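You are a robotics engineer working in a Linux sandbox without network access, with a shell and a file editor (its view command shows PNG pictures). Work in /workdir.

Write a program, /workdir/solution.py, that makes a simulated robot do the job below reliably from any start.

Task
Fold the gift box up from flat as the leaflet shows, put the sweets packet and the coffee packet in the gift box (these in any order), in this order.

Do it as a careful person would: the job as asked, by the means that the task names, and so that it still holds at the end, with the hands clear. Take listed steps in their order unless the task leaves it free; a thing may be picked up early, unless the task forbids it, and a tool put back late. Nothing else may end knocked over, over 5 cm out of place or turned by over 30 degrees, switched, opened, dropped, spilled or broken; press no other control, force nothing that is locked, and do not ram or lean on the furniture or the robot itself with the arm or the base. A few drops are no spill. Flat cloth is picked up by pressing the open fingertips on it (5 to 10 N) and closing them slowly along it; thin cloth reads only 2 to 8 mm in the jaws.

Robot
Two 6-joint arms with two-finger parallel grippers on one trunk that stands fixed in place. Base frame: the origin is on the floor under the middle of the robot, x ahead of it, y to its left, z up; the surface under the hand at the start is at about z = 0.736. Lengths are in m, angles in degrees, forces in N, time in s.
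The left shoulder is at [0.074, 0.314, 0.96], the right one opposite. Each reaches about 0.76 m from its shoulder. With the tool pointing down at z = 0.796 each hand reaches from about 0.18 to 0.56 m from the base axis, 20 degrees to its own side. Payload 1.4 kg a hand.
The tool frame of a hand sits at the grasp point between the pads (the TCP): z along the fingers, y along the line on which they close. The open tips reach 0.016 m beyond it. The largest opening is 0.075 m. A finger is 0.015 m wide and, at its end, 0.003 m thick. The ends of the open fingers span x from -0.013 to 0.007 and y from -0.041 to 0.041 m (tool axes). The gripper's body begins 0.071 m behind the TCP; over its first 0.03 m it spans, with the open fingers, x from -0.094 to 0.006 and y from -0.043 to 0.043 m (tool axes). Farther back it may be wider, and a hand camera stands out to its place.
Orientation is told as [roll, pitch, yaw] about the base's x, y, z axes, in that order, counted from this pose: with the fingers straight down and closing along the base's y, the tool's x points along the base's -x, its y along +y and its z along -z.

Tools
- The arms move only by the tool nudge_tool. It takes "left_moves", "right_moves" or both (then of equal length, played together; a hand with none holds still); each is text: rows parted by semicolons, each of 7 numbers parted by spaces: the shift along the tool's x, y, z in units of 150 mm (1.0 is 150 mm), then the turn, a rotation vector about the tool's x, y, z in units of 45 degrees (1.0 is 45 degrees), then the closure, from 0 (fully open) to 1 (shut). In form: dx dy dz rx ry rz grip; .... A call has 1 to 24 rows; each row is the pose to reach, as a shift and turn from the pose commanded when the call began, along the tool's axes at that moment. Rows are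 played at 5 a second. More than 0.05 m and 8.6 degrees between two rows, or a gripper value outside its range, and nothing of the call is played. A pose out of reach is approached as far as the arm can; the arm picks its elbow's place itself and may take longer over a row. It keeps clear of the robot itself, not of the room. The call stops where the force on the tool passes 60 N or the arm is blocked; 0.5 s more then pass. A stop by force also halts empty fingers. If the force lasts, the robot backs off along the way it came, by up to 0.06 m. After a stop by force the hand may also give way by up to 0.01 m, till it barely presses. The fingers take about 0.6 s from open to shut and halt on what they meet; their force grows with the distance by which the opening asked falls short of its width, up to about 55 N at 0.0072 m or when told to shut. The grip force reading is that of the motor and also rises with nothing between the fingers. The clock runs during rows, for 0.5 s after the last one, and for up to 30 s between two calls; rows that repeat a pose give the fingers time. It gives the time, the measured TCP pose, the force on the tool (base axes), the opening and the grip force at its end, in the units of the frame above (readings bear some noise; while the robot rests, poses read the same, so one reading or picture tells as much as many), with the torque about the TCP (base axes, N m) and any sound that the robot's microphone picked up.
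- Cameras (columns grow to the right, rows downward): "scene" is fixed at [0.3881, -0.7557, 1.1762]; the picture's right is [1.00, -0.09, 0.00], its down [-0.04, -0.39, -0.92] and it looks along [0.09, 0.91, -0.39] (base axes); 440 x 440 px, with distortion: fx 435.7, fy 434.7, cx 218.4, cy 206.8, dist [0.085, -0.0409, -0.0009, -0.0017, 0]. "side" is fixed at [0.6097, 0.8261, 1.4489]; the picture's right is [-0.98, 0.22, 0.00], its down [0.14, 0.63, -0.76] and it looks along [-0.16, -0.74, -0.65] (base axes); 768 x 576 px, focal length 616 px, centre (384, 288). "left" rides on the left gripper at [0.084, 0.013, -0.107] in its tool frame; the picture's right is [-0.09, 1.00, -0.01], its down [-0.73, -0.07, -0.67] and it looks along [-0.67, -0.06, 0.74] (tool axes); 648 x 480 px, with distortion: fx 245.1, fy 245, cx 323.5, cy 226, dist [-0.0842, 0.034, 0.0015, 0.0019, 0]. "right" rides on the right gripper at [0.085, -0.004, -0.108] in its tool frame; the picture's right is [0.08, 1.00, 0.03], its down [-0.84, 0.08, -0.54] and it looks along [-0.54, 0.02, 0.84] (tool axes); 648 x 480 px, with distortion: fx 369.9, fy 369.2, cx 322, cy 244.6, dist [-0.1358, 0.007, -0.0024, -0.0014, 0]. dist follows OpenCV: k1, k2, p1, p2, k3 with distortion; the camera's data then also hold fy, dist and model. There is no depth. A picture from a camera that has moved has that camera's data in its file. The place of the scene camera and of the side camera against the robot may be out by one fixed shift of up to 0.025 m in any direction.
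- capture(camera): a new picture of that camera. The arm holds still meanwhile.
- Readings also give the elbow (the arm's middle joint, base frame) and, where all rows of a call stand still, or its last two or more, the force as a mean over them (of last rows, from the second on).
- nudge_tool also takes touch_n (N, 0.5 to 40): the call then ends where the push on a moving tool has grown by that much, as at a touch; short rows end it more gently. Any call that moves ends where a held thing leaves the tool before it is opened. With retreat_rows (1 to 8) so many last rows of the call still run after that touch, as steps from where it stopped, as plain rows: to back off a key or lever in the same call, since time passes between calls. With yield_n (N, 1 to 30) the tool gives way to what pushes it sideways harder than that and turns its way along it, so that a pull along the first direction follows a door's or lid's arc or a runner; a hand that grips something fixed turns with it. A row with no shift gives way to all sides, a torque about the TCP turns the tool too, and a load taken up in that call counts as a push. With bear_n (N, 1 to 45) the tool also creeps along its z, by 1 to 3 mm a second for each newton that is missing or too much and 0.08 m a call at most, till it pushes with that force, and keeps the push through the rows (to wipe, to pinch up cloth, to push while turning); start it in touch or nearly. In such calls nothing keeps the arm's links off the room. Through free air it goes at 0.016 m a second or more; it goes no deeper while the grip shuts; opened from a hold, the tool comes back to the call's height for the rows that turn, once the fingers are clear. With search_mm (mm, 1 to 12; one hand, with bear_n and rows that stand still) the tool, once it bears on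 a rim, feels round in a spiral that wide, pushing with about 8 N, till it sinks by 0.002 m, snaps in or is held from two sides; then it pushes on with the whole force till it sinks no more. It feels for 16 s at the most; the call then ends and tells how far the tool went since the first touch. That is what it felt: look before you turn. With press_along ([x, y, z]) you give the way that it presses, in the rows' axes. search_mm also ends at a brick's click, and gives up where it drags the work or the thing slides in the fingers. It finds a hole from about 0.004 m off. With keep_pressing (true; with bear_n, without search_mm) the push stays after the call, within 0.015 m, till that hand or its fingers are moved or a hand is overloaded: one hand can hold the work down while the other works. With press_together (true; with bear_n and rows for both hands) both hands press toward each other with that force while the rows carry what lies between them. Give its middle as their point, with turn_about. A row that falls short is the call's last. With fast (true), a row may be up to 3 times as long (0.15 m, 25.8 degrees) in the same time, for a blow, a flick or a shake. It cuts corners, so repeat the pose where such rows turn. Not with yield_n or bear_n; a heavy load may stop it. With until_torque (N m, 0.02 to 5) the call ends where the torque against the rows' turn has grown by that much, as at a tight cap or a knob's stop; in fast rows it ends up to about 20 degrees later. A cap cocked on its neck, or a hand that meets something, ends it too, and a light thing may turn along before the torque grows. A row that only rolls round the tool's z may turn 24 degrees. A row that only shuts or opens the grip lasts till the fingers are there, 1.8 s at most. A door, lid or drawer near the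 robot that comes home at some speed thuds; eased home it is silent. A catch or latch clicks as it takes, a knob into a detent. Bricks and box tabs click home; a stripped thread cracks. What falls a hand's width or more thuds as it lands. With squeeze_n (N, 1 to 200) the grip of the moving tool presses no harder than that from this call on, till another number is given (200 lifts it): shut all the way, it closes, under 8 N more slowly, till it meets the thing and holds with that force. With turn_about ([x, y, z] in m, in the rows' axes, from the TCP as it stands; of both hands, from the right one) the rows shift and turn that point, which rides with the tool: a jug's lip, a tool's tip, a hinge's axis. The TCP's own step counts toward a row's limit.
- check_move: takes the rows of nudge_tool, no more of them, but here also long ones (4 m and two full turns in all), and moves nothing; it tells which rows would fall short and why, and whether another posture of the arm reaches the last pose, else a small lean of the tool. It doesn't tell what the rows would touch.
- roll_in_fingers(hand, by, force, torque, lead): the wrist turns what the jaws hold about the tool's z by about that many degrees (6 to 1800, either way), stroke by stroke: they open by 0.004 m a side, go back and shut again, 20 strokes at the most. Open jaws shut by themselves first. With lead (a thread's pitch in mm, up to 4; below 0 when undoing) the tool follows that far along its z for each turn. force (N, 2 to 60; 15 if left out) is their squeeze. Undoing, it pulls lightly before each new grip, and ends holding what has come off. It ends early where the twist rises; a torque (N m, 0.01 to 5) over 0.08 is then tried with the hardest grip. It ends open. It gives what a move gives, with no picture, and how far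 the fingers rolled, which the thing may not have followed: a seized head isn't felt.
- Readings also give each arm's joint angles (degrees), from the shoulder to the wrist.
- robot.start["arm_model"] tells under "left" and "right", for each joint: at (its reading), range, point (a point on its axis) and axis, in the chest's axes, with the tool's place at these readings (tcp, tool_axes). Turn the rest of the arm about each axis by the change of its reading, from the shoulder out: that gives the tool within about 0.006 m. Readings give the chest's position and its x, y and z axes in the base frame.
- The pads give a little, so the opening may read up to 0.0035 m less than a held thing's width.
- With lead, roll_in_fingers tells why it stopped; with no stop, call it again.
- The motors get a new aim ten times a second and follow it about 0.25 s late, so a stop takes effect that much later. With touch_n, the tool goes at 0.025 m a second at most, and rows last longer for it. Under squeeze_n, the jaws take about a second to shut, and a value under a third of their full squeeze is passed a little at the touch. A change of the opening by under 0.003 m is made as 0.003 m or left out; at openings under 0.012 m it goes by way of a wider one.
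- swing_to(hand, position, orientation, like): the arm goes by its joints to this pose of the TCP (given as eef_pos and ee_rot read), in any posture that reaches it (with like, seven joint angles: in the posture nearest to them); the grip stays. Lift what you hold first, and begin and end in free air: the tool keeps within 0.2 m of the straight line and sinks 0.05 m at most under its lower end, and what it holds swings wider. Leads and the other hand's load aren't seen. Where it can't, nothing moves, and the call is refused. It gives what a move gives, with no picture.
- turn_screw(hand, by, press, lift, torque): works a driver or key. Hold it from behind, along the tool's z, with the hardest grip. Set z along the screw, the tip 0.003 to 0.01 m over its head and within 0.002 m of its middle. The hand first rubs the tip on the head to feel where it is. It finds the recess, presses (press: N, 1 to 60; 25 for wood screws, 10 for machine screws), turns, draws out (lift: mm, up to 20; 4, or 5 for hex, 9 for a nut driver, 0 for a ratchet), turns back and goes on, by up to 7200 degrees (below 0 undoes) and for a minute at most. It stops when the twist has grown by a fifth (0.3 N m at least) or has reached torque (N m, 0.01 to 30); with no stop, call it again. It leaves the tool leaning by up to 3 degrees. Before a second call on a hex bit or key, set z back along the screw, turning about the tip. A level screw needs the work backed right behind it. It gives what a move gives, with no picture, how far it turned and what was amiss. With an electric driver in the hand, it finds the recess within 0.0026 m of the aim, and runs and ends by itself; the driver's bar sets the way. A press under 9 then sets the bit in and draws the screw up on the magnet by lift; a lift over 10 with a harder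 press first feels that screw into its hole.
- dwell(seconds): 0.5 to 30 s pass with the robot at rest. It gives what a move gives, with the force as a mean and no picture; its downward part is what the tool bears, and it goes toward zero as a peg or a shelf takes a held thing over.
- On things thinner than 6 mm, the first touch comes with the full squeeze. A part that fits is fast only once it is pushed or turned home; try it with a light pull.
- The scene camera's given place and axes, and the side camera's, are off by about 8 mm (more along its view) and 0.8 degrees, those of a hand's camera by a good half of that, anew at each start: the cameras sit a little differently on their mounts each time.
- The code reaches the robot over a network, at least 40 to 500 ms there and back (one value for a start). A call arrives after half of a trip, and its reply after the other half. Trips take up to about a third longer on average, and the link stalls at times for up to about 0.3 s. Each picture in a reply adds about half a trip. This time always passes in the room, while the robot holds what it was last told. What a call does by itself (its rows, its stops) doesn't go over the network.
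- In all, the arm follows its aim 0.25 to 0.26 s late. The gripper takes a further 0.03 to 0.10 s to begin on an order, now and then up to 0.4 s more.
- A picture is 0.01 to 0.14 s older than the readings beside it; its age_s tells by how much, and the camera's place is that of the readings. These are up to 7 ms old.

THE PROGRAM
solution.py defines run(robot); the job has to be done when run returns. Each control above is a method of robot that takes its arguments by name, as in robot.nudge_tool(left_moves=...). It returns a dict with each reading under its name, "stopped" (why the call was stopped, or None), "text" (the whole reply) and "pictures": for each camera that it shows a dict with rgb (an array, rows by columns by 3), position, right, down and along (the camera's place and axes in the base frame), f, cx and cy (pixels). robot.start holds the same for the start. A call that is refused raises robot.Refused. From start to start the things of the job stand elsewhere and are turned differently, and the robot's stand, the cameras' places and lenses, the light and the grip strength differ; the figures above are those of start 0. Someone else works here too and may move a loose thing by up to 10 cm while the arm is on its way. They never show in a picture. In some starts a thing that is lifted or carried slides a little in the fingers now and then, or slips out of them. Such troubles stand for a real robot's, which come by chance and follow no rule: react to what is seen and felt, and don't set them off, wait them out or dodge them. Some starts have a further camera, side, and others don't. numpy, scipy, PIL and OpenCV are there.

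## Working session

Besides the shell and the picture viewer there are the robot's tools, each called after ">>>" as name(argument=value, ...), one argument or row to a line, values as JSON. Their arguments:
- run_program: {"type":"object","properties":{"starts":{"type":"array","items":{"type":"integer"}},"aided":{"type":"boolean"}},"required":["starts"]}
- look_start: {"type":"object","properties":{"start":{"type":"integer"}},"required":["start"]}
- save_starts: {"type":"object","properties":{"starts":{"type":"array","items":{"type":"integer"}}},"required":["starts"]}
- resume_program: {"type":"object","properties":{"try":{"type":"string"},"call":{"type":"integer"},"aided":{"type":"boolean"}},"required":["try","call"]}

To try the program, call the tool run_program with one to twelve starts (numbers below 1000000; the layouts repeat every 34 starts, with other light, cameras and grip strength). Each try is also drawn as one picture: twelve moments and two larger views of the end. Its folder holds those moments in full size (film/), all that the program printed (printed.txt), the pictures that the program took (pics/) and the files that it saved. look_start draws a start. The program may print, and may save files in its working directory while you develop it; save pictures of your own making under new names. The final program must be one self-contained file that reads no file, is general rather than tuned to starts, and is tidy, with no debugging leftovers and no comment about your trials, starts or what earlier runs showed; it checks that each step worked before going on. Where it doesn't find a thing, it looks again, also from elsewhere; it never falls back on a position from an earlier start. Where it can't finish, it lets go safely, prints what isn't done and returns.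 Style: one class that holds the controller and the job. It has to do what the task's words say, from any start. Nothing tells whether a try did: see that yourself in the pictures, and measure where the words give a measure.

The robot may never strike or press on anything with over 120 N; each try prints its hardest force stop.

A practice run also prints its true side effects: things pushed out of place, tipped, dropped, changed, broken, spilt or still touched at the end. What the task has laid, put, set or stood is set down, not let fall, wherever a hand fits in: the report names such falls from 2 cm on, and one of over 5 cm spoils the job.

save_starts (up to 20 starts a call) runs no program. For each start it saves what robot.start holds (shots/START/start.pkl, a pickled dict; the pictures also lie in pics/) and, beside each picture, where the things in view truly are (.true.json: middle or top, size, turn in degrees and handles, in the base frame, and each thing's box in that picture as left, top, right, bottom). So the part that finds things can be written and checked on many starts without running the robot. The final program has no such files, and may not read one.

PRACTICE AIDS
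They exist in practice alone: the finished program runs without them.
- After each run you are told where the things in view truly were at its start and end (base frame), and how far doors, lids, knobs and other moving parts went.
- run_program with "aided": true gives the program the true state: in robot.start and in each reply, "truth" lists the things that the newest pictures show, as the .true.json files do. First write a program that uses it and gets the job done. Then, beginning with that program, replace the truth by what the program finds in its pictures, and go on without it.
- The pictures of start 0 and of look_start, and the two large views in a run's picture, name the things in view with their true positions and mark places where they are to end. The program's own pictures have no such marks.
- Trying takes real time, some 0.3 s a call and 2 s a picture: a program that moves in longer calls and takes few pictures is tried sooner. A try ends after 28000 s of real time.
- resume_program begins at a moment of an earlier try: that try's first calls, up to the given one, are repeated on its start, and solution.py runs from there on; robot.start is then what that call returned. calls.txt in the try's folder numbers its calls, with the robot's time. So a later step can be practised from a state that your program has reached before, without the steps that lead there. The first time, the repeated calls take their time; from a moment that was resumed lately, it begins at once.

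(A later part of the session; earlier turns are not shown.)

```bash
cd /workdir && cat dev/cfg.py && wc -l src/*.py && cat src/a_base.py
```

```text
NOSIDE=lambda n:n%2==1
TRUTH=False
STOP='raise_walls'
SNAP=()
EXP=None
GO_ON=False
DEC=0
  240 src/a_base.py
  277 src/b_arms.py
  331 src/c_sight.py
  279 src/d_setup.py
  358 src/e_fold.py
   81 src/f_job.py
 1566 total
"""Folds the flat gift box up and puts the sweets packet and the coffee packet into it.

Lengths are in mm, angles in degrees and forces in N. The box frame lies on the table under the
middle of the box's floor: x runs across the box away from the robot, y along it to the left.
A side (of the box, and the hand that works there) is LEFT or RIGHT, a long wall is NEAR or FAR.
"""
import re
from itertools import product
from types import SimpleNamespace

import cv2
import numpy as np
from scipy.spatial.transform import Rotation

LEFT, RIGHT = SIDES = 1, -1
NEAR, FAR = WALLS = -1, 1
SIDE_NAME = {LEFT: "left", RIGHT: "right"}
WALL_NAME = {NEAR: "near", FAR: "far"}
X, Y, Z = np.eye(3)
RAD = np.pi / 180

# The arms: what each joint yields to a load, and how far it trails its aim by friction.
MOVING_JOINTS = [0, 1, 3, 4, 5, 6]
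STIFFNESS = np.array([80, 80, 80, 20, 10, 10]) * 1000 * RAD ** 2
TRAIL_UP = np.array([0.42, 1.0, 0.95, 1.3, 1.22, 1.0])
TRAIL_DOWN = -np.array([0.42, 1.65, 1.05, 1.5, 1.25, 1.1])
LARGEST_LEAD = 165, 32
FOREARM_OFFSET = 60
OPEN = 75
TIP = 16 * Z
TIP_CORNERS = np.array([(5.5, -39.5, 14.5), (5.5, 39.5, 14.5)])
TABLE_HEIGHT = 736

# The blank: where its creases lie, and how far its flaps reach.
CARD = 3
WALL_CREASE, WALL_HEIGHT = 66.5, 58.5
EAR_CREASE = 104.8
END_CREASE, END_HEIGHT, END_TOP = 108.3, 58, 6.7

# Ways to pry a flat wall up, taken in turn after each slip: how far outside its edge the finger lands,
# how far outward of the hand's middle the load is to lie, and what share of the full push is used.
PRIES = (6, -6, 0.8), (9, -10, 1), (6, 8, 1), (9, -16, 1)

PACKETS = {"sweets": (95, 50, 30), "coffee": (86, 48, 34)}


def sin(angle):
    return np.sin(angle * RAD)


def cos(angle):
    return np.cos(angle * RAD)


def tan(angle):
    return np.tan(angle * RAD)


def length(vectors):
    return np.linalg.norm(vectors, axis=-1)


def unit(vectors):
    return vectors / (length(vectors)[..., None] + 1e-12)


def rot(vector):
    """The matrix of a turn about a vector, by as many degrees as it is long."""
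    return cv2.Rodrigues(np.asarray(vector, float) * RAD)[0]


def rot_vector(turn):
    return Rotation.from_matrix(turn).as_rotvec(degrees=True)


def pose(place, turn=np.eye(3)):
    frame = np.eye(4)
    frame[:3, :3], frame[:3, 3] = turn, place
    return frame


def pose_from_axes(metres, axes):
    left, _, right = np.linalg.svd(np.transpose(axes))
    return pose(np.multiply(metres, 1000), left @ right)


def inverse(frame):
    return pose(-frame[:3, :3].T @ frame[:3, 3], frame[:3, :3].T)


def carry(frame, points):
    return np.asarray(points) @ frame[:3, :3].T + frame[:3, 3]


def hinged(point, vector):
    """The motion of a turn about a line through a point."""
    turn = rot(vector)
    return pose(point - turn @ point, turn)


def difference(first, second):
    """Shift and turn from one pose to another, in the axes of the first."""
    change = inverse(first) @ second
    return change[:3, 3], rot_vector(change[:3, :3])


def between(first, second, share):
    shift, turn = difference(first, second)
    return first @ pose(shift * share, rot(turn * share))


def slide_twists(axes):
    return np.hstack([axes, np.zeros_like(axes)])


def turn_twists(points, axes):
    return np.hstack([np.cross(points, axes), axes]) * RAD


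def wrenches(points, forces):
    """Forces at points, in the form whose product with a twist is the work done along it."""
    return np.hstack([forces, np.cross(points, forces)])


def facing(yaw, pitch=0):
    """A tool orientation: fingers down, then pitched away from the hand's camera."""
    return rot(yaw * Z) @ rot(-pitch * Y) @ np.diag([-1.0, 1, -1])


def across(side, pitch=20):
    """The orientation in which a hand's jaws close across the box, its camera on its own side."""
    return facing(-side * 90, pitch)


def fingertip(finger, opening):
    return TIP + finger * opening / 2 * Y


def key(place, turn, opening=None, force=(0, 0, 0), point=TIP):
    """A way point: a point of the tool at a place, where it pushes with a force."""
    return SimpleNamespace(pose=pose(place - turn @ point, turn), opening=opening,
                           force=np.array(force, float), point=point)


def changed(original, **changes):
    return SimpleNamespace(**{**vars(original), **changes})


def raised(way_point, height, **changes):
    """A way point moved straight up, without its push."""
    return changed(way_point, pose=pose(height * Z) @ way_point.pose, force=0 * Z, **changes)


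def blank_panels():
    """The panels of the flat blank, each with its outline and the crease to its parent."""
    panels = {}

    def add(name, parent, point, axis, outline, mirror):
        corners = cv2.convexHull(np.float32(outline) * np.float32(mirror))[:, 0]
        panels[name] = SimpleNamespace(
            parent=parent, point=point + CARD / 2 * Z, axis=axis,
            corners=np.c_[corners, np.full(len(corners), CARD / 2)],
            creases=panels[parent].creases + [name] if parent else [])

    def strip(start, end, half_width, end_half_width):
        return [(-half_width, start), (half_width, start), (end_half_width, end), (-end_half_width, end)]

    add("floor", None, 0 * Z, Z, strip(-END_CREASE, END_CREASE, WALL_CREASE, WALL_CREASE), (1, 1))
    for wall in WALLS:
        outline = list(product((WALL_CREASE, WALL_CREASE + WALL_HEIGHT), (-105.5, 105.5)))
        add(("wall", wall), "floor", wall * WALL_CREASE * X, -wall * Y, outline, (wall, 1))
        for side in SIDES:
            outline = [(70, 105), (123, 105), (120.5, 144), (107, 168), (70, 168)]
            add(("ear", wall, side), ("wall", wall), side * EAR_CREASE * Y, side * X, outline, (wall, side))
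    for side in SIDES:
        parent, start = "floor", END_CREASE
        for part, size, widths in (("outer", END_HEIGHT, (67.5, 67.5)), ("top", END_TOP, (64, 64)),
                                   ("inner", 57.5, (64, 61.5))):
            add((part, side), parent, side * start * Y, side * X, strip(start, start + size, *widths), (1, side))
            parent, start = (part, side), start + size
    return panels


def rim_points(panels, spacing=7):
    """Points along the rims of all panels, with their directions and whether the card is cut there."""
    rows = []
    for index, (name, panel) in enumerate(panels.items()):
        creases = [other for other in panels.values() if other is panel or other.parent == name]
        for start, end in zip(panel.corners, np.roll(panel.corners, -1, axis=0)):
            count = int(length(end - start) / spacing)
            cut = all(length(np.cross((start + end) / 2 - crease.point, crease.axis)) > 2 for crease in creases)
            rows += [(start + (end - start) * (i + 0.5) / count, unit(end - start), index, cut)
                     for i in range(count)]
    place, along, panel, cut = map(np.array, zip(*rows))
    return SimpleNamespace(place=place, along=along, panel=panel, cut=cut)


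def estimate_layout(panels):
    """Where each estimated quantity lies in the state vector, and how uncertain it is at first."""
    spreads = {"box": [100, 100, 30], "table": [8]}
    spreads.update({name: [0.3] for name, panel in panels.items() if panel.parent})
    for side in SIDES:
        spreads["mount", side] = [3.5, 3.5, 6] + [0.45] * 3
        spreads["offsets", side] = [0.8, 0.8, 1.2, 2.2, 2, 2]
        spreads["play", side] = [0.22, 0.18, 0.22, 0.3, 0.3, 0.3]
    for camera in ("scene", "side"):
        spreads["mount", camera] = [16] * 3 + [0.8] * 3
    ends = np.cumsum([len(spread) for spread in spreads.values()])
    slots = {name: np.arange(end - len(spread), end) for (name, spread), end in zip(spreads.items(), ends)}
    return slots, np.concatenate(list(spreads.values()))


PANELS = blank_panels()
CREASES = list(PANELS)[1:]
RIM = rim_points(PANELS)
SLOT, FIRST_SPREAD = estimate_layout(PANELS)


def project(view, camera, points):
    """The pixels of points for a camera frame; points out of the lens's field land far outside."""
    x, y, depth = np.moveaxis(carry(inverse(camera), points), -1, 0)
    x, y = x / np.maximum(depth, 1), y / np.maximum(depth, 1)
    k1, k2, p1, p2, k3 = view.distortion
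    r2 = x * x + y * y
    gain = 1 + k1 * r2 + k2 * r2 ** 2 + k3 * r2 ** 3
    bent = np.stack([x * gain + 2 * p1 * x * y + p2 * (r2 + 2 * x * x),
                     y * gain + 2 * p2 * x * y + p1 * (r2 + 2 * y * y)], axis=-1)
    in_field = (depth > 10) & (r2 < 3.5) & (1 + 3 * k1 * r2 + 5 * k2 * r2 ** 2 > 0.15)
    return np.where(in_field[..., None], view.centre + view.focal * bent, -1000)


def sample(image, pixels):
    """The values of an image on a two-dimensional array of pixels; zero outside it."""
    return cv2.remap(np.asarray(image, np.float32), pixels.astype(np.float32), None, cv2.INTER_LINEAR)


def disc(radius):
    return cv2.getStructuringElement(cv2.MORPH_ELLIPSE, (2 * int(radius) + 1,) * 2)
```

```bash
cd /workdir && cat src/e_fold.py
```

```text
    # ---------------------------------------------------------------- the long walls

    def at(self, place, turn, opening=None, force=(0, 0, 0), point=TIP):
        """A way point given in the box frame."""
        box = self.on_table(self.place())
        return key(carry(box, place), box[:3, :3] @ turn, opening, box[:3, :3] @ force, point)

    def prying(self, side, wall, roll, width=68, effort=1):
        """A way point with one fingertip on the floor and the other rolled up with the wall's edge."""
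        return self.at((wall * (WALL_CREASE + WALL_HEIGHT - 1 - width), side * 45, CARD),
                       rot(-wall * roll * Y) @ across(side, 0), point=fingertip(-side * wall, width),
                       force=effort * np.array([-wall * min(13 + 0.8 * roll, 23), 0, -43]))

    def land_beside_edge(self, side, wall, margin, balance):
        """Sets one fingertip on the table against a flat wall's edge, and shares the load with the other."""
        edge = WALL_CREASE + WALL_HEIGHT * cos(self.angle("wall", wall))

        def beside(gap, tilt, push, press):
            return self.at((wall * (edge + gap), side * 45, 0), rot(wall * tilt * Y) @ across(side, 0), OPEN,
                           (-wall * push, 0, -press), fingertip(side * wall, OPEN))

        landed, tilt = beside(margin, 6, 0, 3), 1.5
        self.travel({side: raised(landed, 70)})
        self.move(side, raised(landed, 10), step=10, free=True)
        self.move(side, landed, beside(-3, 6, 2, 3), step=4, hold=1)
        self.note("slid", side)
        for _ in range(5):
            self.move(side, changed(beside(-2, tilt, 3, 34), point=TIP), step=4, force_step=6, hold=1)
            self.note(f"tilt {tilt:.1f} {side * wall * self.load_centre(side):.0f}", side)
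            excess = side * wall * self.load_centre(side) - balance
            if abs(excess) < 12:
                break
            tilt -= np.clip(excess / 14, -2, 2)

    def break_crease(self, side, wall):
        """Lifts a flat wall a little: one finger pins the floor, the other bears on the edge and rolls up."""
        margin, balance, effort = PRIES[sum(self.slips.values()) % len(PRIES)]
        before = self.angle("wall", wall)
        self.slips[side] += 1
        self.land_beside_edge(side, wall, margin, balance)
        self.note("landed", side)
        self.doubt([("wall", wall)], [15], range(0, 60, 2))
        self.move(side, self.aim(side, opening=45), hold=3, squeeze_n=13)
        self.note("pre", side)
        rolls = [self.prying(side, wall, roll, self.width(side), effort) for roll in np.r_[0:10:2, 10:29:0.7]]
        self.move(side, *rolls[:5])
        self.note("sq", side)
        self.move(side, *rolls[5:], hold=10, squeeze_n=20)
        self.note("roll", side)
        self.move(side, changed(self.prying(side, wall, 16, self.width(side)), force=-15 * Z), force_step=6)
        self.grip(side, OPEN)
        self.move(side, raised(self.aim(side), 3), force_step=8)
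        self.look()
        if self.angle("wall", wall) > before + 3:
            self.slips[side] -= 1

    @staticmethod
    def wall_span(angle, depth):
        """The opening at which the jaws just hold a wall; below 82 degrees it lies slantwise in them."""
        slant = np.maximum(0, 82 - angle)
        return CARD / cos(slant) + depth * tan(slant)

    def astride(self, side, wall, angle, depth=26, slack=(0, 0), lowest=None, press=0):
        """A way point with the jaws round a wall's edge: shut, or with slack outside and inside it."""
        lean = rot(wall * (90 - max(angle, 82)) * Y)
        turn = lean @ across(side)
        width = min(OPEN, self.wall_span(angle, depth) + sum(slack))
        crease = wall * WALL_CREASE, side * 60, CARD / 2
        edge = crease + rot(wall * (90 - angle) * Y) @ (wall * CARD / 2, 0, WALL_HEIGHT)
        place = edge + lean @ (wall * (slack[0] - width / 2), 0, -depth)
        if lowest is not None:
            place += lean[:, 2] * (lowest - place[2] + np.abs(turn[2, :2]) @ (6, width / 2 + 3.3)) / lean[2, 2]
        return self.at(place, turn, width if any(slack) else 0, -press * Z)

    def wedge_up(self, side, wall):
        """Shuts the jaws on a slanting wall, which sets it upright, and creases it beyond that."""
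        angle = self.angle("wall", wall)
        depth = min(30, WALL_HEIGHT * sin(angle) - 2)
        around = self.astride(side, wall, angle, depth, (7, 17), lowest=1)
        self.travel({side: raised(around, 70)})
        self.doubt([("wall", wall)], [60], range(0, 110, 3))
        self.move(side, raised(around, 9), step=12, free=True)
        self.move(side, around, self.astride(side, wall, angle, depth, (-4, 28), lowest=1), step=5, hold=2)
        self.note("down", side)
        self.state[SLOT["box"]] -= 3 * wall * rot(self.place()[2] * Z) @ X
        self.move(side, self.astride(side, wall, angle, depth, lowest=1), hold=4, squeeze_n=30)
        self.note("sq", side)
        angles = np.arange(angle, 82, 0.25)
        rows = np.cumsum(np.maximum(-np.gradient(self.wall_span(angles, depth)) / 2, 0.25 / 4))
        self.move(side, *(self.astride(side, wall, passed, depth)
                          for passed in np.interp(np.arange(1, rows[-1] + 1), rows, angles)), hold=2)
        self.note("up", side)
        self.move(side, *(self.astride(side, wall, passed, depth, press=5) for passed in np.linspace(82, 114, 7)),
                  hold=14, squeeze_n=60)
        self.note("114", side)
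        if not 1 < self.width(side) < 8:
            raise RuntimeError("the wall has slipped out of the jaws")
        self.move(side, *(self.astride(side, wall, passed, depth) for passed in np.linspace(110, 88, 5)))
        for_other_wall = self.station(side * self.sideways(), 105 if wall == FAR else 70)
        self.draw_box(side, wall, self.station() if self.stands(-wall) else for_other_wall, depth)
        self.note("drawn", side)
        self.grip(side, 40)
        self.look()

    def draw_box(self, side, wall, goal, depth=26):
        """Draws the box to a place by the wall in the jaws; it is turned near the robot."""
        start = self.place()
        turning = abs(sin(start[2]))
        midway = goal[0] - 30 * turning, goal[1] + (side * 100 - goal[1]) * turning, start[2]
        path = []
        for place in np.linspace(midway, goal, 2 + int(abs(start[2]) / 8)):
            self.state[SLOT["box"]] = place
            path.append(self.astride(side, wall, 88, depth))
        self.move(side, *path, step=15)

    def stands(self, wall):
        return self.angle("wall", wall) > 42

    def turn_frame_round(self):
        """The blank is the same from both ends, so its frame may be taken either way round."""
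        self.state[SLOT["box"][2]] -= np.copysign(180, self.place()[2])
        for wall, angle in [(wall, self.angle("wall", -wall)) for wall in WALLS]:
            self.assume(("wall", wall), angle, 1)

    def strain(self, side, wall):
        """How awkward it is for a hand to raise a wall where the blank lies now."""
        ends = [self.prying(side, wall, roll) for roll in (-6, 32)]
        ends += [self.astride(side, wall, angle, 14) for angle in (15, 118)]
        if self.stands(wall) or not self.reaches(side, *ends):
            return np.inf
        spot = ends[0].pose[:2, 3]
        stretch = abs(length(spot - self.arms[side].points[0, :2]) - 380)
        too_near = max(0, max(290, self.table_edge + 10 + 0.18 * abs(spot[1])) - spot[0])
        begun = self.angle("wall", wall) > 6
        return stretch + 4 * too_near + 1.5 * abs(self.place()[2]) + 45 * self.slips[side] - 200 * begun

    def raise_wall(self):
        """Takes the handiest of the long walls a step further."""
        options = []
        for turned in (True, False):
            self.turn_frame_round()
            options += [(self.strain(side, wall), turned, side, wall) for side, wall in product(SIDES, WALLS)]
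        strain, turned, side, wall = min(options)
        if np.isinf(strain) or self.place()[0] < min(self.table_edge + 40, self.station()[0] - 25):
            self.shift_blank()
            return
        if turned:
            self.turn_frame_round()
        self.note(f"{WALL_NAME[wall]} {strain:.0f} {turned}", side)
        self.stand_aside(-side)
        if self.angle("wall", wall) < max(11, 18 - sum(self.slips.values()) / 2):
            self.break_crease(side, wall)
        else:
            self.wedge_up(side, wall)

    def hold(self, side, wall, y=0):
        """Has one hand hold the box down at its station by a wall, which it keeps upright."""
        if self.holder != (side, wall):
            self.release()
            angle = self.angle("wall", wall)
            around = self.astride(side, wall, angle, slack=(14, 18))
            self.travel({side: raised(around, 55)})
            self.doubt([("wall", wall)], [88], range(30, 120, 3))
            self.move(side, around, free=True)
            self.move(side, self.astride(side, wall, angle), hold=4, squeeze_n=50)
            self.move(side, *(self.astride(side, wall, passed) for passed in np.linspace(angle, 88, 8)))
            self.note("pinched", side)
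            self.holder = side, wall
        elif length(self.place() - self.station(y)) < 15 and self.width(side) > 1:
            return
        if not 1 < self.width(side) < 8:
            raise RuntimeError("the wall is not in the jaws")
        self.draw_box(side, wall, self.station(y))
        self.move(side, self.astride(side, wall, 88, press=8), hold=1)
        self.look()

    def follow_holder(self):
        """The held box has moved as far as the hand that holds it."""
        self.state[SLOT["box"][:2]] = self.anchor + carry(self.tool(self.holder[0]), TIP)[:2]

    def push(self, side, *way_points, **options):
        """Works on the held box, while the holding arm braces itself."""
        braced = self.aim(-side, force=-way_points[-1].force * (0.8, 0.8, 0) - 10 * Z)
        self.move_both({side: way_points, -side: [self.aim(-side)] * (len(way_points) - 1) + [braced]}, **options)
        self.follow_holder()

    def release(self):
        if self.holder:
            self.hold(*self.holder)
            (side, wall), self.holder = self.holder, None
            self.doubt([("wall", wall)], [80], range(30, 120, 3))
            self.move(side, self.aim(side, opening=38, force=0 * Z), hold=2)
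            self.look()

    def push_wall_over(self, wall):
        """Folds a wall far inward, so that it springs back no farther than upright."""
        self.hold(RIGHT, -wall)

        def behind(angle, push=0, clear=0):
            x, z = (WALL_HEIGHT * cos(angle) + 7, 44) if angle < 90 else (47 * cos(angle), 47 * sin(angle))
            force = push * np.array([-wall * sin(angle), 0, cos(angle)])
            return self.at((wall * (WALL_CREASE + x + clear), 50, CARD + z), across(LEFT), 0, force)

        start = self.angle("wall", wall)
        self.travel({LEFT: raised(behind(start, clear=12), 50)})
        self.doubt([("wall", wall)], [86], range(30, 120, 3))
        for side in SIDES:
            self.doubt([("ear", wall, side)], [-10], range(-51, 6, 3))
        self.move(LEFT, behind(start, clear=12), free=True)
        self.push(LEFT, behind(start), behind(95, 3), step=6)
        for push in np.linspace(4, 18, 12):
            x, _, z = carry(inverse(self.on_table(self.place())) @ self.tool(LEFT), TIP)
            reached = np.arctan2(z - CARD, wall * x - WALL_CREASE) / RAD
            self.note(f"at{reached:.0f} f{push:.0f}", LEFT)
            if reached > (145 if start < 72 else 149):
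                break
            self.push(LEFT, behind(max(reached + 8, 100), push), step=5, force_step=2)
        self.push(LEFT, self.aim(LEFT), hold=15)
        self.note("over", LEFT)
        self.push(LEFT, *(behind(angle, 1) for angle in np.linspace(140, 80, 6)), behind(80, clear=8))
        self.look()

    # ---------------------------------------------------------------- the ears and the ends

    def fold_ear(self, wall, side):
        """Pushes an ear far round, so that it springs back to stand across the box's end."""
        self.hold(-side, wall)
        lean = rot(wall * (90 - max(75, self.angle("wall", wall))) * Y)

        def behind(angle):
            offset = lean @ rot(side * wall * angle * Z) @ (wall * (5 + 8 * abs(sin(angle))), side * 40, 38)
            return self.at((wall * WALL_CREASE, side * EAR_CREASE, CARD / 2) + offset, across(side, 22), 0)

        start = self.angle("ear", wall, side) - 25
        self.travel({side: raised(behind(start), 50)})
        self.doubt([("ear", wall, side)], [88], range(-51, 130, 3))
        self.move(side, behind(start), free=True)
        self.move(side, *(behind(angle) for angle in np.linspace(start, 155, 18)), hold=18)
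        self.note("ear", side)
        self.move(side, *(behind(angle) for angle in range(145, 55, -15)))
        self.look()

    def at_end(self, side, out, height, lean, opening=0, force=(0, 0), finger=1):
        """A way point for the outer (1) or inner (-1) fingertip, the hand leaning out over the end."""
        return self.at((3 * max(0, lean - 45) - 8, side * out, height), rot(-side * lean * X) @ facing(0), opening,
                       (0, side * force[0], force[1]), fingertip(side * finger, opening))

    def doubt_end(self, side):
        shapes = (0, 0), (20, 25), (20, 55), (18, 82), (55, 10), (55, 35), (50, 60), (90, 5)
        self.doubt([(part, side) for part in ("outer", "top", "inner")], (90, 75, 103),
                   [(outer, *shape) for outer in range(0, 71, 5) for shape in shapes] + [(85, 75, 103), (90, 75, 103)])

    def raise_end(self, side, bent):
        """Tips the box to get a finger under its end flap, and pushes the outer wall upright.

        A straight flap is first swung up by its end, until it stays raised enough to reach the outer wall.
        """
        held, under = self.aim(-side), 160 if bent else 215
        self.travel({side: self.at_end(side, 280, 90, 55)})
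        self.move_both({-side: [raised(held, 35)], side: [self.at_end(side, 255, 12, 55)]}, free=True)
        self.follow_holder()
        self.move(side, self.at_end(side, under, 6, 55), step=12)
        self.move_both({-side: [held], side: [self.at_end(side, under - 10, 28, 55)]}, step=8)
        self.note("lift", side)
        if not bent:
            self.push(side, *(self.at_end(side, *spot, 55) for spot in ((185, 60), (152, 82), (128, 88))),
                      step=10, hold=10)
            self.note("swung", side)
            self.push(side, *(self.at_end(side, *spot, 55) for spot in ((165, 72), (195, 40), (160, 17))), step=12)
            self.note("back", side)
        self.push(side, self.at_end(side, 146, 29, 55), self.at_end(side, 130, 41, 55),
                  self.at_end(side, END_CREASE, 44, 55, force=(-3, 0)), step=8, hold=15)
        self.note("upright", side)

    def rolling(self, side, bend):
        """A way point with one finger on the inner wall, bent over so far, and one backing the outer wall."""
        out = END_CREASE - END_TOP * sin(bend / 2) - 41 * sin(bend) + CARD * cos(bend)
        height = CARD / 2 + END_HEIGHT + END_TOP * cos(bend / 2) + 41 * cos(bend) + CARD * sin(bend)
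        lean = np.interp(bend, (0, 90, 130), (45, 25, 0))
        return self.at_end(side, out, height, lean, (117 - out) / cos(lean),
                           (-2.5 * cos(bend), -2.5 * sin(bend)), finger=-1)

    def roll_end_over(self, side):
        """Stands the outer wall up and rolls the inner wall over the ears, also if it was bent before."""
        lying = self.angle("outer", side) < 25
        bent = self.angle("top", side) + self.angle("inner", side) > 60
        if lying:
            self.fold_ears(side)
        self.hold(-side, FAR, -side * 50)
        self.doubt_end(side)
        if bent and not lying:
            self.travel({side: self.at_end(side, 185, 100, 45, 60)})
            self.move(side, self.at_end(side, 180, 22, 45, 60), free=True)
            ahead = self.at_end(side, 140, 28, 45, 60), self.at_end(side, 112, 40, 40, 60, (-2, 0))
        else:
            self.raise_end(side, bent)
            ahead = self.at_end(side, 118, 60, 50), self.at_end(side, 120, 97, 45)
        if not (bent and lying):
            self.push(side, *ahead, step=10)
            self.push(side, *(self.rolling(side, bend) for bend in np.arange(90 * bent, 136, 3.75)), hold=4)
            self.note("rolled", side)
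            self.push(side, self.at_end(side, 114, 14, 0, 36, (0, -3)), step=4, hold=6)
            self.note("deep", side)
            self.seat_tabs(side)
        self.look()

    def seat_tabs(self, side):
        """Shuts the jaws slowly while they stroke down the double wall, so that its tabs catch in their slots."""
        def astride(height, opening, push=0):
            return self.at_end(side, 107 + opening / 2, height, 0, opening, (0, -push))

        self.move(side, *(self.at_end(side, 114, 12, 0, opening, (0, -2)) for opening in np.linspace(33, 13.2, 7)),
                  hold=2)
        self.note("narrow", side)
        for delay in (2, 3, 1, 2):
            if self.clicks:
                break
            self.move(side, astride(26, 13.2, -4), step=8, hold=2)
            self.note("top", side)
            stroke = enumerate(np.linspace((24, -2), (10, 3), 5))
            self.move(side, *(astride(height, 13.2 if row < delay else 9.3, push) for row, (height, push) in stroke),
                      hold=3, squeeze_n=16)
            self.note("stroke", side)
            self.move(side, astride(14, 9.3), astride(14, 13.2), hold=2, squeeze_n=200)
        self.move(side, astride(14, 26), hold=2)

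    def press_end_home(self, side):
        """Presses on a rolled end's top, the fingertips staggered across its inner edge, until the tabs click."""
        tops = [self.at((0, side * (END_CREASE - inset), END_HEIGHT + 4), facing(side * 35), 11) for inset in (8, 12)]
        self.withdraw({side: raised(tops[0], 25)})
        landed = False
        for top, press in zip(tops, (19, 15)):
            self.move(side, raised(top, 8), free=True)
            self.move(side, top, changed(top, force=-press * Z), force_step=2.5, hold=8)
            self.note("press", side)
            landed |= self.lag(side)[2] < 20
            self.move(side, top, raised(top, 8), force_step=6)
        if landed and self.clicks:
            self.note_locked(side)
        else:
            self.doubt_end(side)
        self.look()

    def stays_rolled(self, side):
        return self.clicks or self.angle("outer", side) > 75

    def lock_end(self, side):
        self.achieve(f"rolling the {SIDE_NAME[side]} end over", lambda: self.stays_rolled(side),
                     lambda: self.roll_end_over(side), 6)
        self.hold(-side, FAR, -side * 50)
        self.press_end_home(side)
        if self.stays_rolled(side) and not self.clicks:
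            self.withdraw({side: self.at_end(side, 122, 85, 0, 35)})
            self.doubt_end(side)
            self.move(side, self.at_end(side, 120, 20, 0, 35), step=8)
            self.seat_tabs(side)
            self.look()
```

```bash
cd /workdir && cat src/b_arms.py
```

```text
class GiftBoxPacker:
    """The controller of both arms, the estimate of what lies where, and the job."""

    def __init__(self, robot):
        self.robot = robot
        self.reading = robot.start
        self.arms = {side: self.describe_arm(side) for side in SIDES}
        self.fixed_cameras = [name for name in ("scene", "side") if name in robot.start["pictures"]]
        self.state = np.zeros(len(FIRST_SPREAD))
        self.state[SLOT["table"]] = TABLE_HEIGHT
        self.covariance = np.diag(FIRST_SPREAD ** 2)
        self.whites = {}
        self.doubts = {}
        self.views = []
        self.packets = {}
        self.table_edge = None
        self.holder = None
        self.anchor = None
        self.slips = dict.fromkeys(SIDES, 0)
        self.carried = None
        self.packed = set()
        self.clicks = 0
        self.locked = set()
        for side in SIDES:
            self.take_up_reading(side)

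    # ---------------------------------------------------------------- kinematics

    def describe_arm(self, side):
        model = self.robot.start["arm_model"][SIDE_NAME[side]]
        picture = self.robot.start["pictures"][SIDE_NAME[side]]
        chest = np.array(self.robot.start["chest position"])
        angles, limits, points, axes = (np.array(model[name], float)[MOVING_JOINTS]
                                        for name in ("at", "range", "point", "axis"))
        camera = pose_from_axes(picture["position"], [picture[name] for name in ("right", "down", "along")])
        return SimpleNamespace(angles=angles, limits=limits.T, points=(points + chest) * 1000, axes=unit(axes),
                               tool=pose_from_axes(model["tcp"] + chest, model["tool_axes"]),
                               camera=inverse(self.read_pose(side)) @ camera,
                               bias=np.zeros(6), trail=np.zeros(6), opening=OPEN)

    def skeleton(self, side, joints):
        """The tool pose at these joint angles, and a point and the axis of each joint."""
        arm = self.arms[side]
        frame, points, axes = np.eye(4), [], []
        for point, axis, angle in zip(arm.points, arm.axes, joints - arm.angles):
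            points.append(carry(frame, point))
            axes.append(frame[:3, :3] @ axis)
            frame = frame @ hinged(point, axis * angle)
        return frame @ arm.tool, points, axes

    def forward(self, side, joints):
        """The tool pose at these joint angles, and the twist of each joint."""
        tool, points, axes = self.skeleton(side, joints)
        return tool, turn_twists(points, axes)

    def backward(self, side, goal, joints, margin=3):
        """The joint angles near the given ones that come closest to a pose, and by how much they miss."""
        low, high = self.arms[side].limits + np.outer((1, -1), (1, 1, 4, 1, 1, 1)) * margin
        joints = np.clip(joints, low, high)
        for _ in range(40):
            tool, twists = self.forward(side, joints)
            error = np.r_[goal[:3, 3] - tool[:3, 3], rot_vector(goal[:3, :3] @ tool[:3, :3].T)]
            slope = np.hstack([twists[:, :3] + np.cross(twists[:, 3:], tool[:3, 3]), twists[:, 3:] / RAD])
            damping = 5e-4 * (1 + length(error) ** 1.5) * np.eye(6)
            step = np.linalg.solve(slope @ slope.T + damping, slope @ error)
            slope[(joints <= low) & (step < 0) | (joints >= high) & (step > 0)] = 0
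            step = np.linalg.solve(slope @ slope.T + damping, slope @ error)
            if np.abs(step).max() < 0.002:
                break
            joints = np.clip(joints + step * min(1, 23 / np.abs(step).max()), low, high)
        return joints, length(error)

    def posture(self, side, goal):
        """Like backward, from the postures in which the arm works over the table."""
        options = []
        for wrist in (0, -90, 90):
            options.append(self.backward(side, goal, np.array([-side * 25, 50, 50, 30, 90, wrist])))
            if options[-1][1] < 0.2:
                break
        return min(options, key=lambda option: option[1])

    def reaches(self, side, *way_points):
        return all(self.posture(side, way_point.pose)[1] < 1 for way_point in way_points)

    def leaning(self, side, turn, places, point=TIP):
        """An orientation, leant outward by as little as lets the hand reach all these places."""
        outward = unit((places[0] - self.arms[side].points[0]) * (1, 1, 0))
        for lean in range(0, 61, 6):
            leant = rot(lean * np.cross(outward, Z)) @ turn
            if self.reaches(side, *(key(place + 12 * outward, leant, point=point) for place in places)):
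                return leant
        raise RuntimeError(f"the {SIDE_NAME[side]} hand does not reach that far")

    def read(self, side, quantity):
        return np.array(self.reading[f"{SIDE_NAME[side]}_{quantity}"], float)

    def read_pose(self, side):
        turn = Rotation.from_euler("xyz", self.read(side, "ee_rot"), degrees=True).as_matrix()
        return pose(self.read(side, "eef_pos") * 1000, turn @ facing(0))

    def read_joints(self, side):
        return self.backward(side, self.read_pose(side), self.read(side, "joint angles")[MOVING_JOINTS], 0)[0]

    def width(self, side):
        return float(self.read(side, "width")) * 1000

    def load_centre(self, side):
        """Where on the line between its fingertips a pressing hand bears its load."""
        force, torque = (self.read(side, name) @ self.read_pose(side)[:3, :3] for name in ("force", "wrist_torque"))
        return (1000 * torque - np.cross(TIP, force))[0] / min(force[2], -10)

    def offsets(self, side):
        """What has to be added to an arm's joint readings to give the true angles."""
        return self.state[SLOT["offsets", side]]

    def tool(self, side):
        """Where the tool truly is."""
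        return self.forward(side, self.read_joints(side) + self.offsets(side))[0]

    def aim(self, side, **changes):
        """The way point that a hand was last sent to."""
        arm = self.arms[side]
        last = SimpleNamespace(pose=self.forward(side, arm.goal + self.offsets(side))[0],
                               opening=arm.opening, force=arm.force, point=arm.point)
        return changed(last, **changes)

    def last_order(self, side):
        return self.aim(side, pose=self.forward(side, self.arms[side].motors)[0])

    def lag(self, side):
        return carry(self.aim(side).pose, TIP) - carry(self.tool(side), TIP)

    # ---------------------------------------------------------------- motion

    def take_up_reading(self, side):
        """Goes on from where an arm is, when it is not known how far its last order was played."""
        arm = self.arms[side]
        arm.goal = self.read_joints(side)
        arm.motors = arm.goal + arm.bias + 0.7 * arm.trail
        arm.push, arm.force, arm.point = np.zeros(6), 0 * Z, TIP

    def plan(self, side, way_points):
        """Motor aims that lead the joints by their friction and by what the wanted push bends them."""
        arm = changed(self.arms[side])
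        reached = self.read_joints(side) + arm.push
        arm.trail = np.clip(arm.motors - arm.bias - reached, TRAIL_DOWN, TRAIL_UP)
        orders = [self.last_order(side)]
        for way_point in way_points:
            joints, miss = self.backward(side, way_point.pose, arm.goal + self.offsets(side))
            if miss > 20:
                raise RuntimeError(f"a pose is out of the {SIDE_NAME[side]} arm's reach")
            tool, twists = self.forward(side, joints)
            arm.goal = joints - self.offsets(side)
            arm.opening, arm.force, arm.point = way_point.opening, way_point.force, way_point.point
            arm.push = twists @ wrenches(carry(tool, arm.point), arm.force) / STIFFNESS
            arm.push /= max(1, *length(difference(tool, self.forward(side, joints + arm.push)[0])) / LARGEST_LEAD)
            travel = arm.goal + arm.push - reached
            moving = np.abs(travel) > 0.08
            arm.trail = np.where(moving, np.where(travel > 0, TRAIL_UP, TRAIL_DOWN), arm.trail)
            reached = reached + travel * moving
            arm.motors = np.clip(arm.goal + arm.push + arm.trail + arm.bias, *(arm.limits + [[0.6], [-0.6]]))
            orders.append(changed(way_point, pose=self.forward(side, arm.motors)[0]))
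        return arm, orders

    @staticmethod
    def subdivide(paths, step, turn_step, force_step):
        """Cuts the legs of both hands' paths into equally many short pieces."""
        pieces = {side: [] for side in paths}
        for leg in range(max(map(len, paths.values())) - 1):
            legs = {side: (path + path[-1:] * (leg + 2))[leg:leg + 2] for side, path in paths.items()}
            count = max(np.max(length([*difference(start.pose, end.pose), end.force - start.force])
                               / (step, turn_step, force_step)) for start, end in legs.values())
            for (side, (start, end)), share in product(legs.items(), np.linspace(0, 1, int(count) + 2)[1:]):
                pieces[side].append(SimpleNamespace(
                    pose=between(start.pose, end.pose, share),
                    **{name: (1 - share) * getattr(start, name) + share * getattr(end, name)
                       for name in ("opening", "force", "point")}))
        return pieces

    def move_both(self, paths, step=25, turn_step=6, force_step=4, hold=0, free=False, **options):
        """Leads the hands through their way points; a free move teaches what the joints fall short by."""
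        whole = {side: [self.aim(side)] for side in paths}
        for side, path in paths.items():
            for way_point in path:
                kept = way_point.opening is None
                whole[side].append(changed(way_point, opening=whole[side][-1].opening) if kept else way_point)
        before = {side: self.read_joints(side) for side in paths}
        plans = {side: self.plan(side, pieces)
                 for side, pieces in self.subdivide(whole, step, turn_step, force_step).items()}
        self.arms.update({side: arm for side, (arm, _) in plans.items()})
        self.play({side: orders + orders[-1:] * hold for side, (_, orders) in plans.items()}, options)
        for side in paths if free else ():
            arm, joints = self.arms[side], self.read_joints(side)
            arm.bias = arm.bias + 0.7 * np.clip(arm.goal - joints, -1.7, 1.7) * (np.abs(joints - before[side]) > 0.3)

    def play(self, orders, options):
        """Sends motor aims to the robot, the first of each hand being the one that it holds now."""
        rows = {side: orders[side][:1] + pieces for side, pieces in self.subdivide(orders, 48, 8.3, np.inf).items()}
        while max(map(len, rows.values())) > 1:
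            moves = {f"{SIDE_NAME[side]}_moves": "; ".join(self.row_text(path[0], row) for row in path[1:25])
                     for side, path in rows.items()}
            try:
                self.reading = self.listen(self.robot.nudge_tool(**moves, **options))
                trouble = "would meet" in self.reading["text"] and "the robot is in its own way"
            except self.robot.Refused as refusal:
                trouble = f"a move was refused: {refusal}"
            if trouble:
                for side in rows:
                    self.take_up_reading(side)
                raise RuntimeError(trouble)
            if self.reading["stopped"]:
                self.handle_stop(rows)
                break
            rows = {side: path[24:] for side, path in rows.items()}

    def handle_stop(self, rows):
        """A stop takes both arms' aims back. If a flap has merely come off a finger, they are sent again."""
        lost_touch = re.search(r"row (\d+).*left the tool", self.reading["stopped"])
        if not lost_touch or self.carried is not None:
            for side in SIDES:
                self.take_up_reading(side)
                self.arms[side].motors = self.arms[side].goal
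            raise RuntimeError(self.reading["stopped"])
        rest = {side: [self.last_order(side)] for side in SIDES}
        rest.update({side: path[min(int(lost_touch[1]), len(path) - 1):] for side, path in rows.items()})
        self.play({side: [changed(path[0], pose=self.read_pose(side)), *path] for side, path in rest.items()}, {})

    def listen(self, reply):
        self.clicks += reply["text"].partition("heard:")[2].partition("\n")[0].count("click")
        return reply

    @staticmethod
    def row_text(origin, order):
        shift, turn = difference(origin.pose, order.pose)
        numbers = *(shift / 150), *(turn / 45), np.clip(1 - order.opening / OPEN, 0, 1)
        return " ".join(f"{number:.5f}" for number in numbers)

    def move(self, side, *way_points, **options):
        self.move_both({side: way_points}, **options)

    def travel(self, goals):
        """Through free air: the fingertips go straight, the wrists turn as their joints allow."""
        paths = {}
        for side, goal in goals.items():
            joints = self.arms[side].goal + self.offsets(side), self.posture(side, goal.pose)[0]
            tips = carry(self.aim(side).pose, TIP), carry(goal.pose, TIP)
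            paths[side] = [key(tip, self.forward(side, angles)[0][:3, :3], goal.opening)
                           for tip, angles in zip(np.linspace(*tips, 6)[1:-1], np.linspace(*joints, 6)[1:-1])]
            paths[side].append(goal)
        self.move_both(paths, step=40, turn_step=8, hold=1, squeeze_n=200)

    def grip(self, side, opening, **options):
        """Opens or shuts the jaws, and waits until they have come to rest."""
        for _ in range(8):
            before = self.width(side)
            self.move(side, self.aim(side, opening=opening), hold=2, **options)
            if min(abs(self.width(side) - before), abs(self.width(side) - opening)) < 1.5:
                break

    def rise(self, side, height, **changes):
        """Takes the fingertips straight up to a height over the table, if they are lower."""
        missing = self.table() + height - carry(self.aim(side).pose, TIP)[2]
        self.move(side, raised(self.aim(side), max(missing, 0), **changes))

    def synchronise(self, side):
        """Gives an arm in free air an absolute aim, which the later relative moves count from."""
        arm = self.arms[side]
        joints = self.read_joints(side)
        goal = self.forward(side, joints)[0]
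        angles = Rotation.from_matrix(goal[:3, :3] @ facing(0)).as_euler("xyz", degrees=True)
        try:
            self.reading = self.listen(self.robot.swing_to(
                hand=SIDE_NAME[side], position=(goal[:3, 3] / 1000).tolist(), orientation=angles.tolist()))
        except self.robot.Refused:
            return
        arm.goal, arm.motors, arm.bias = joints, joints, np.zeros(6)
```

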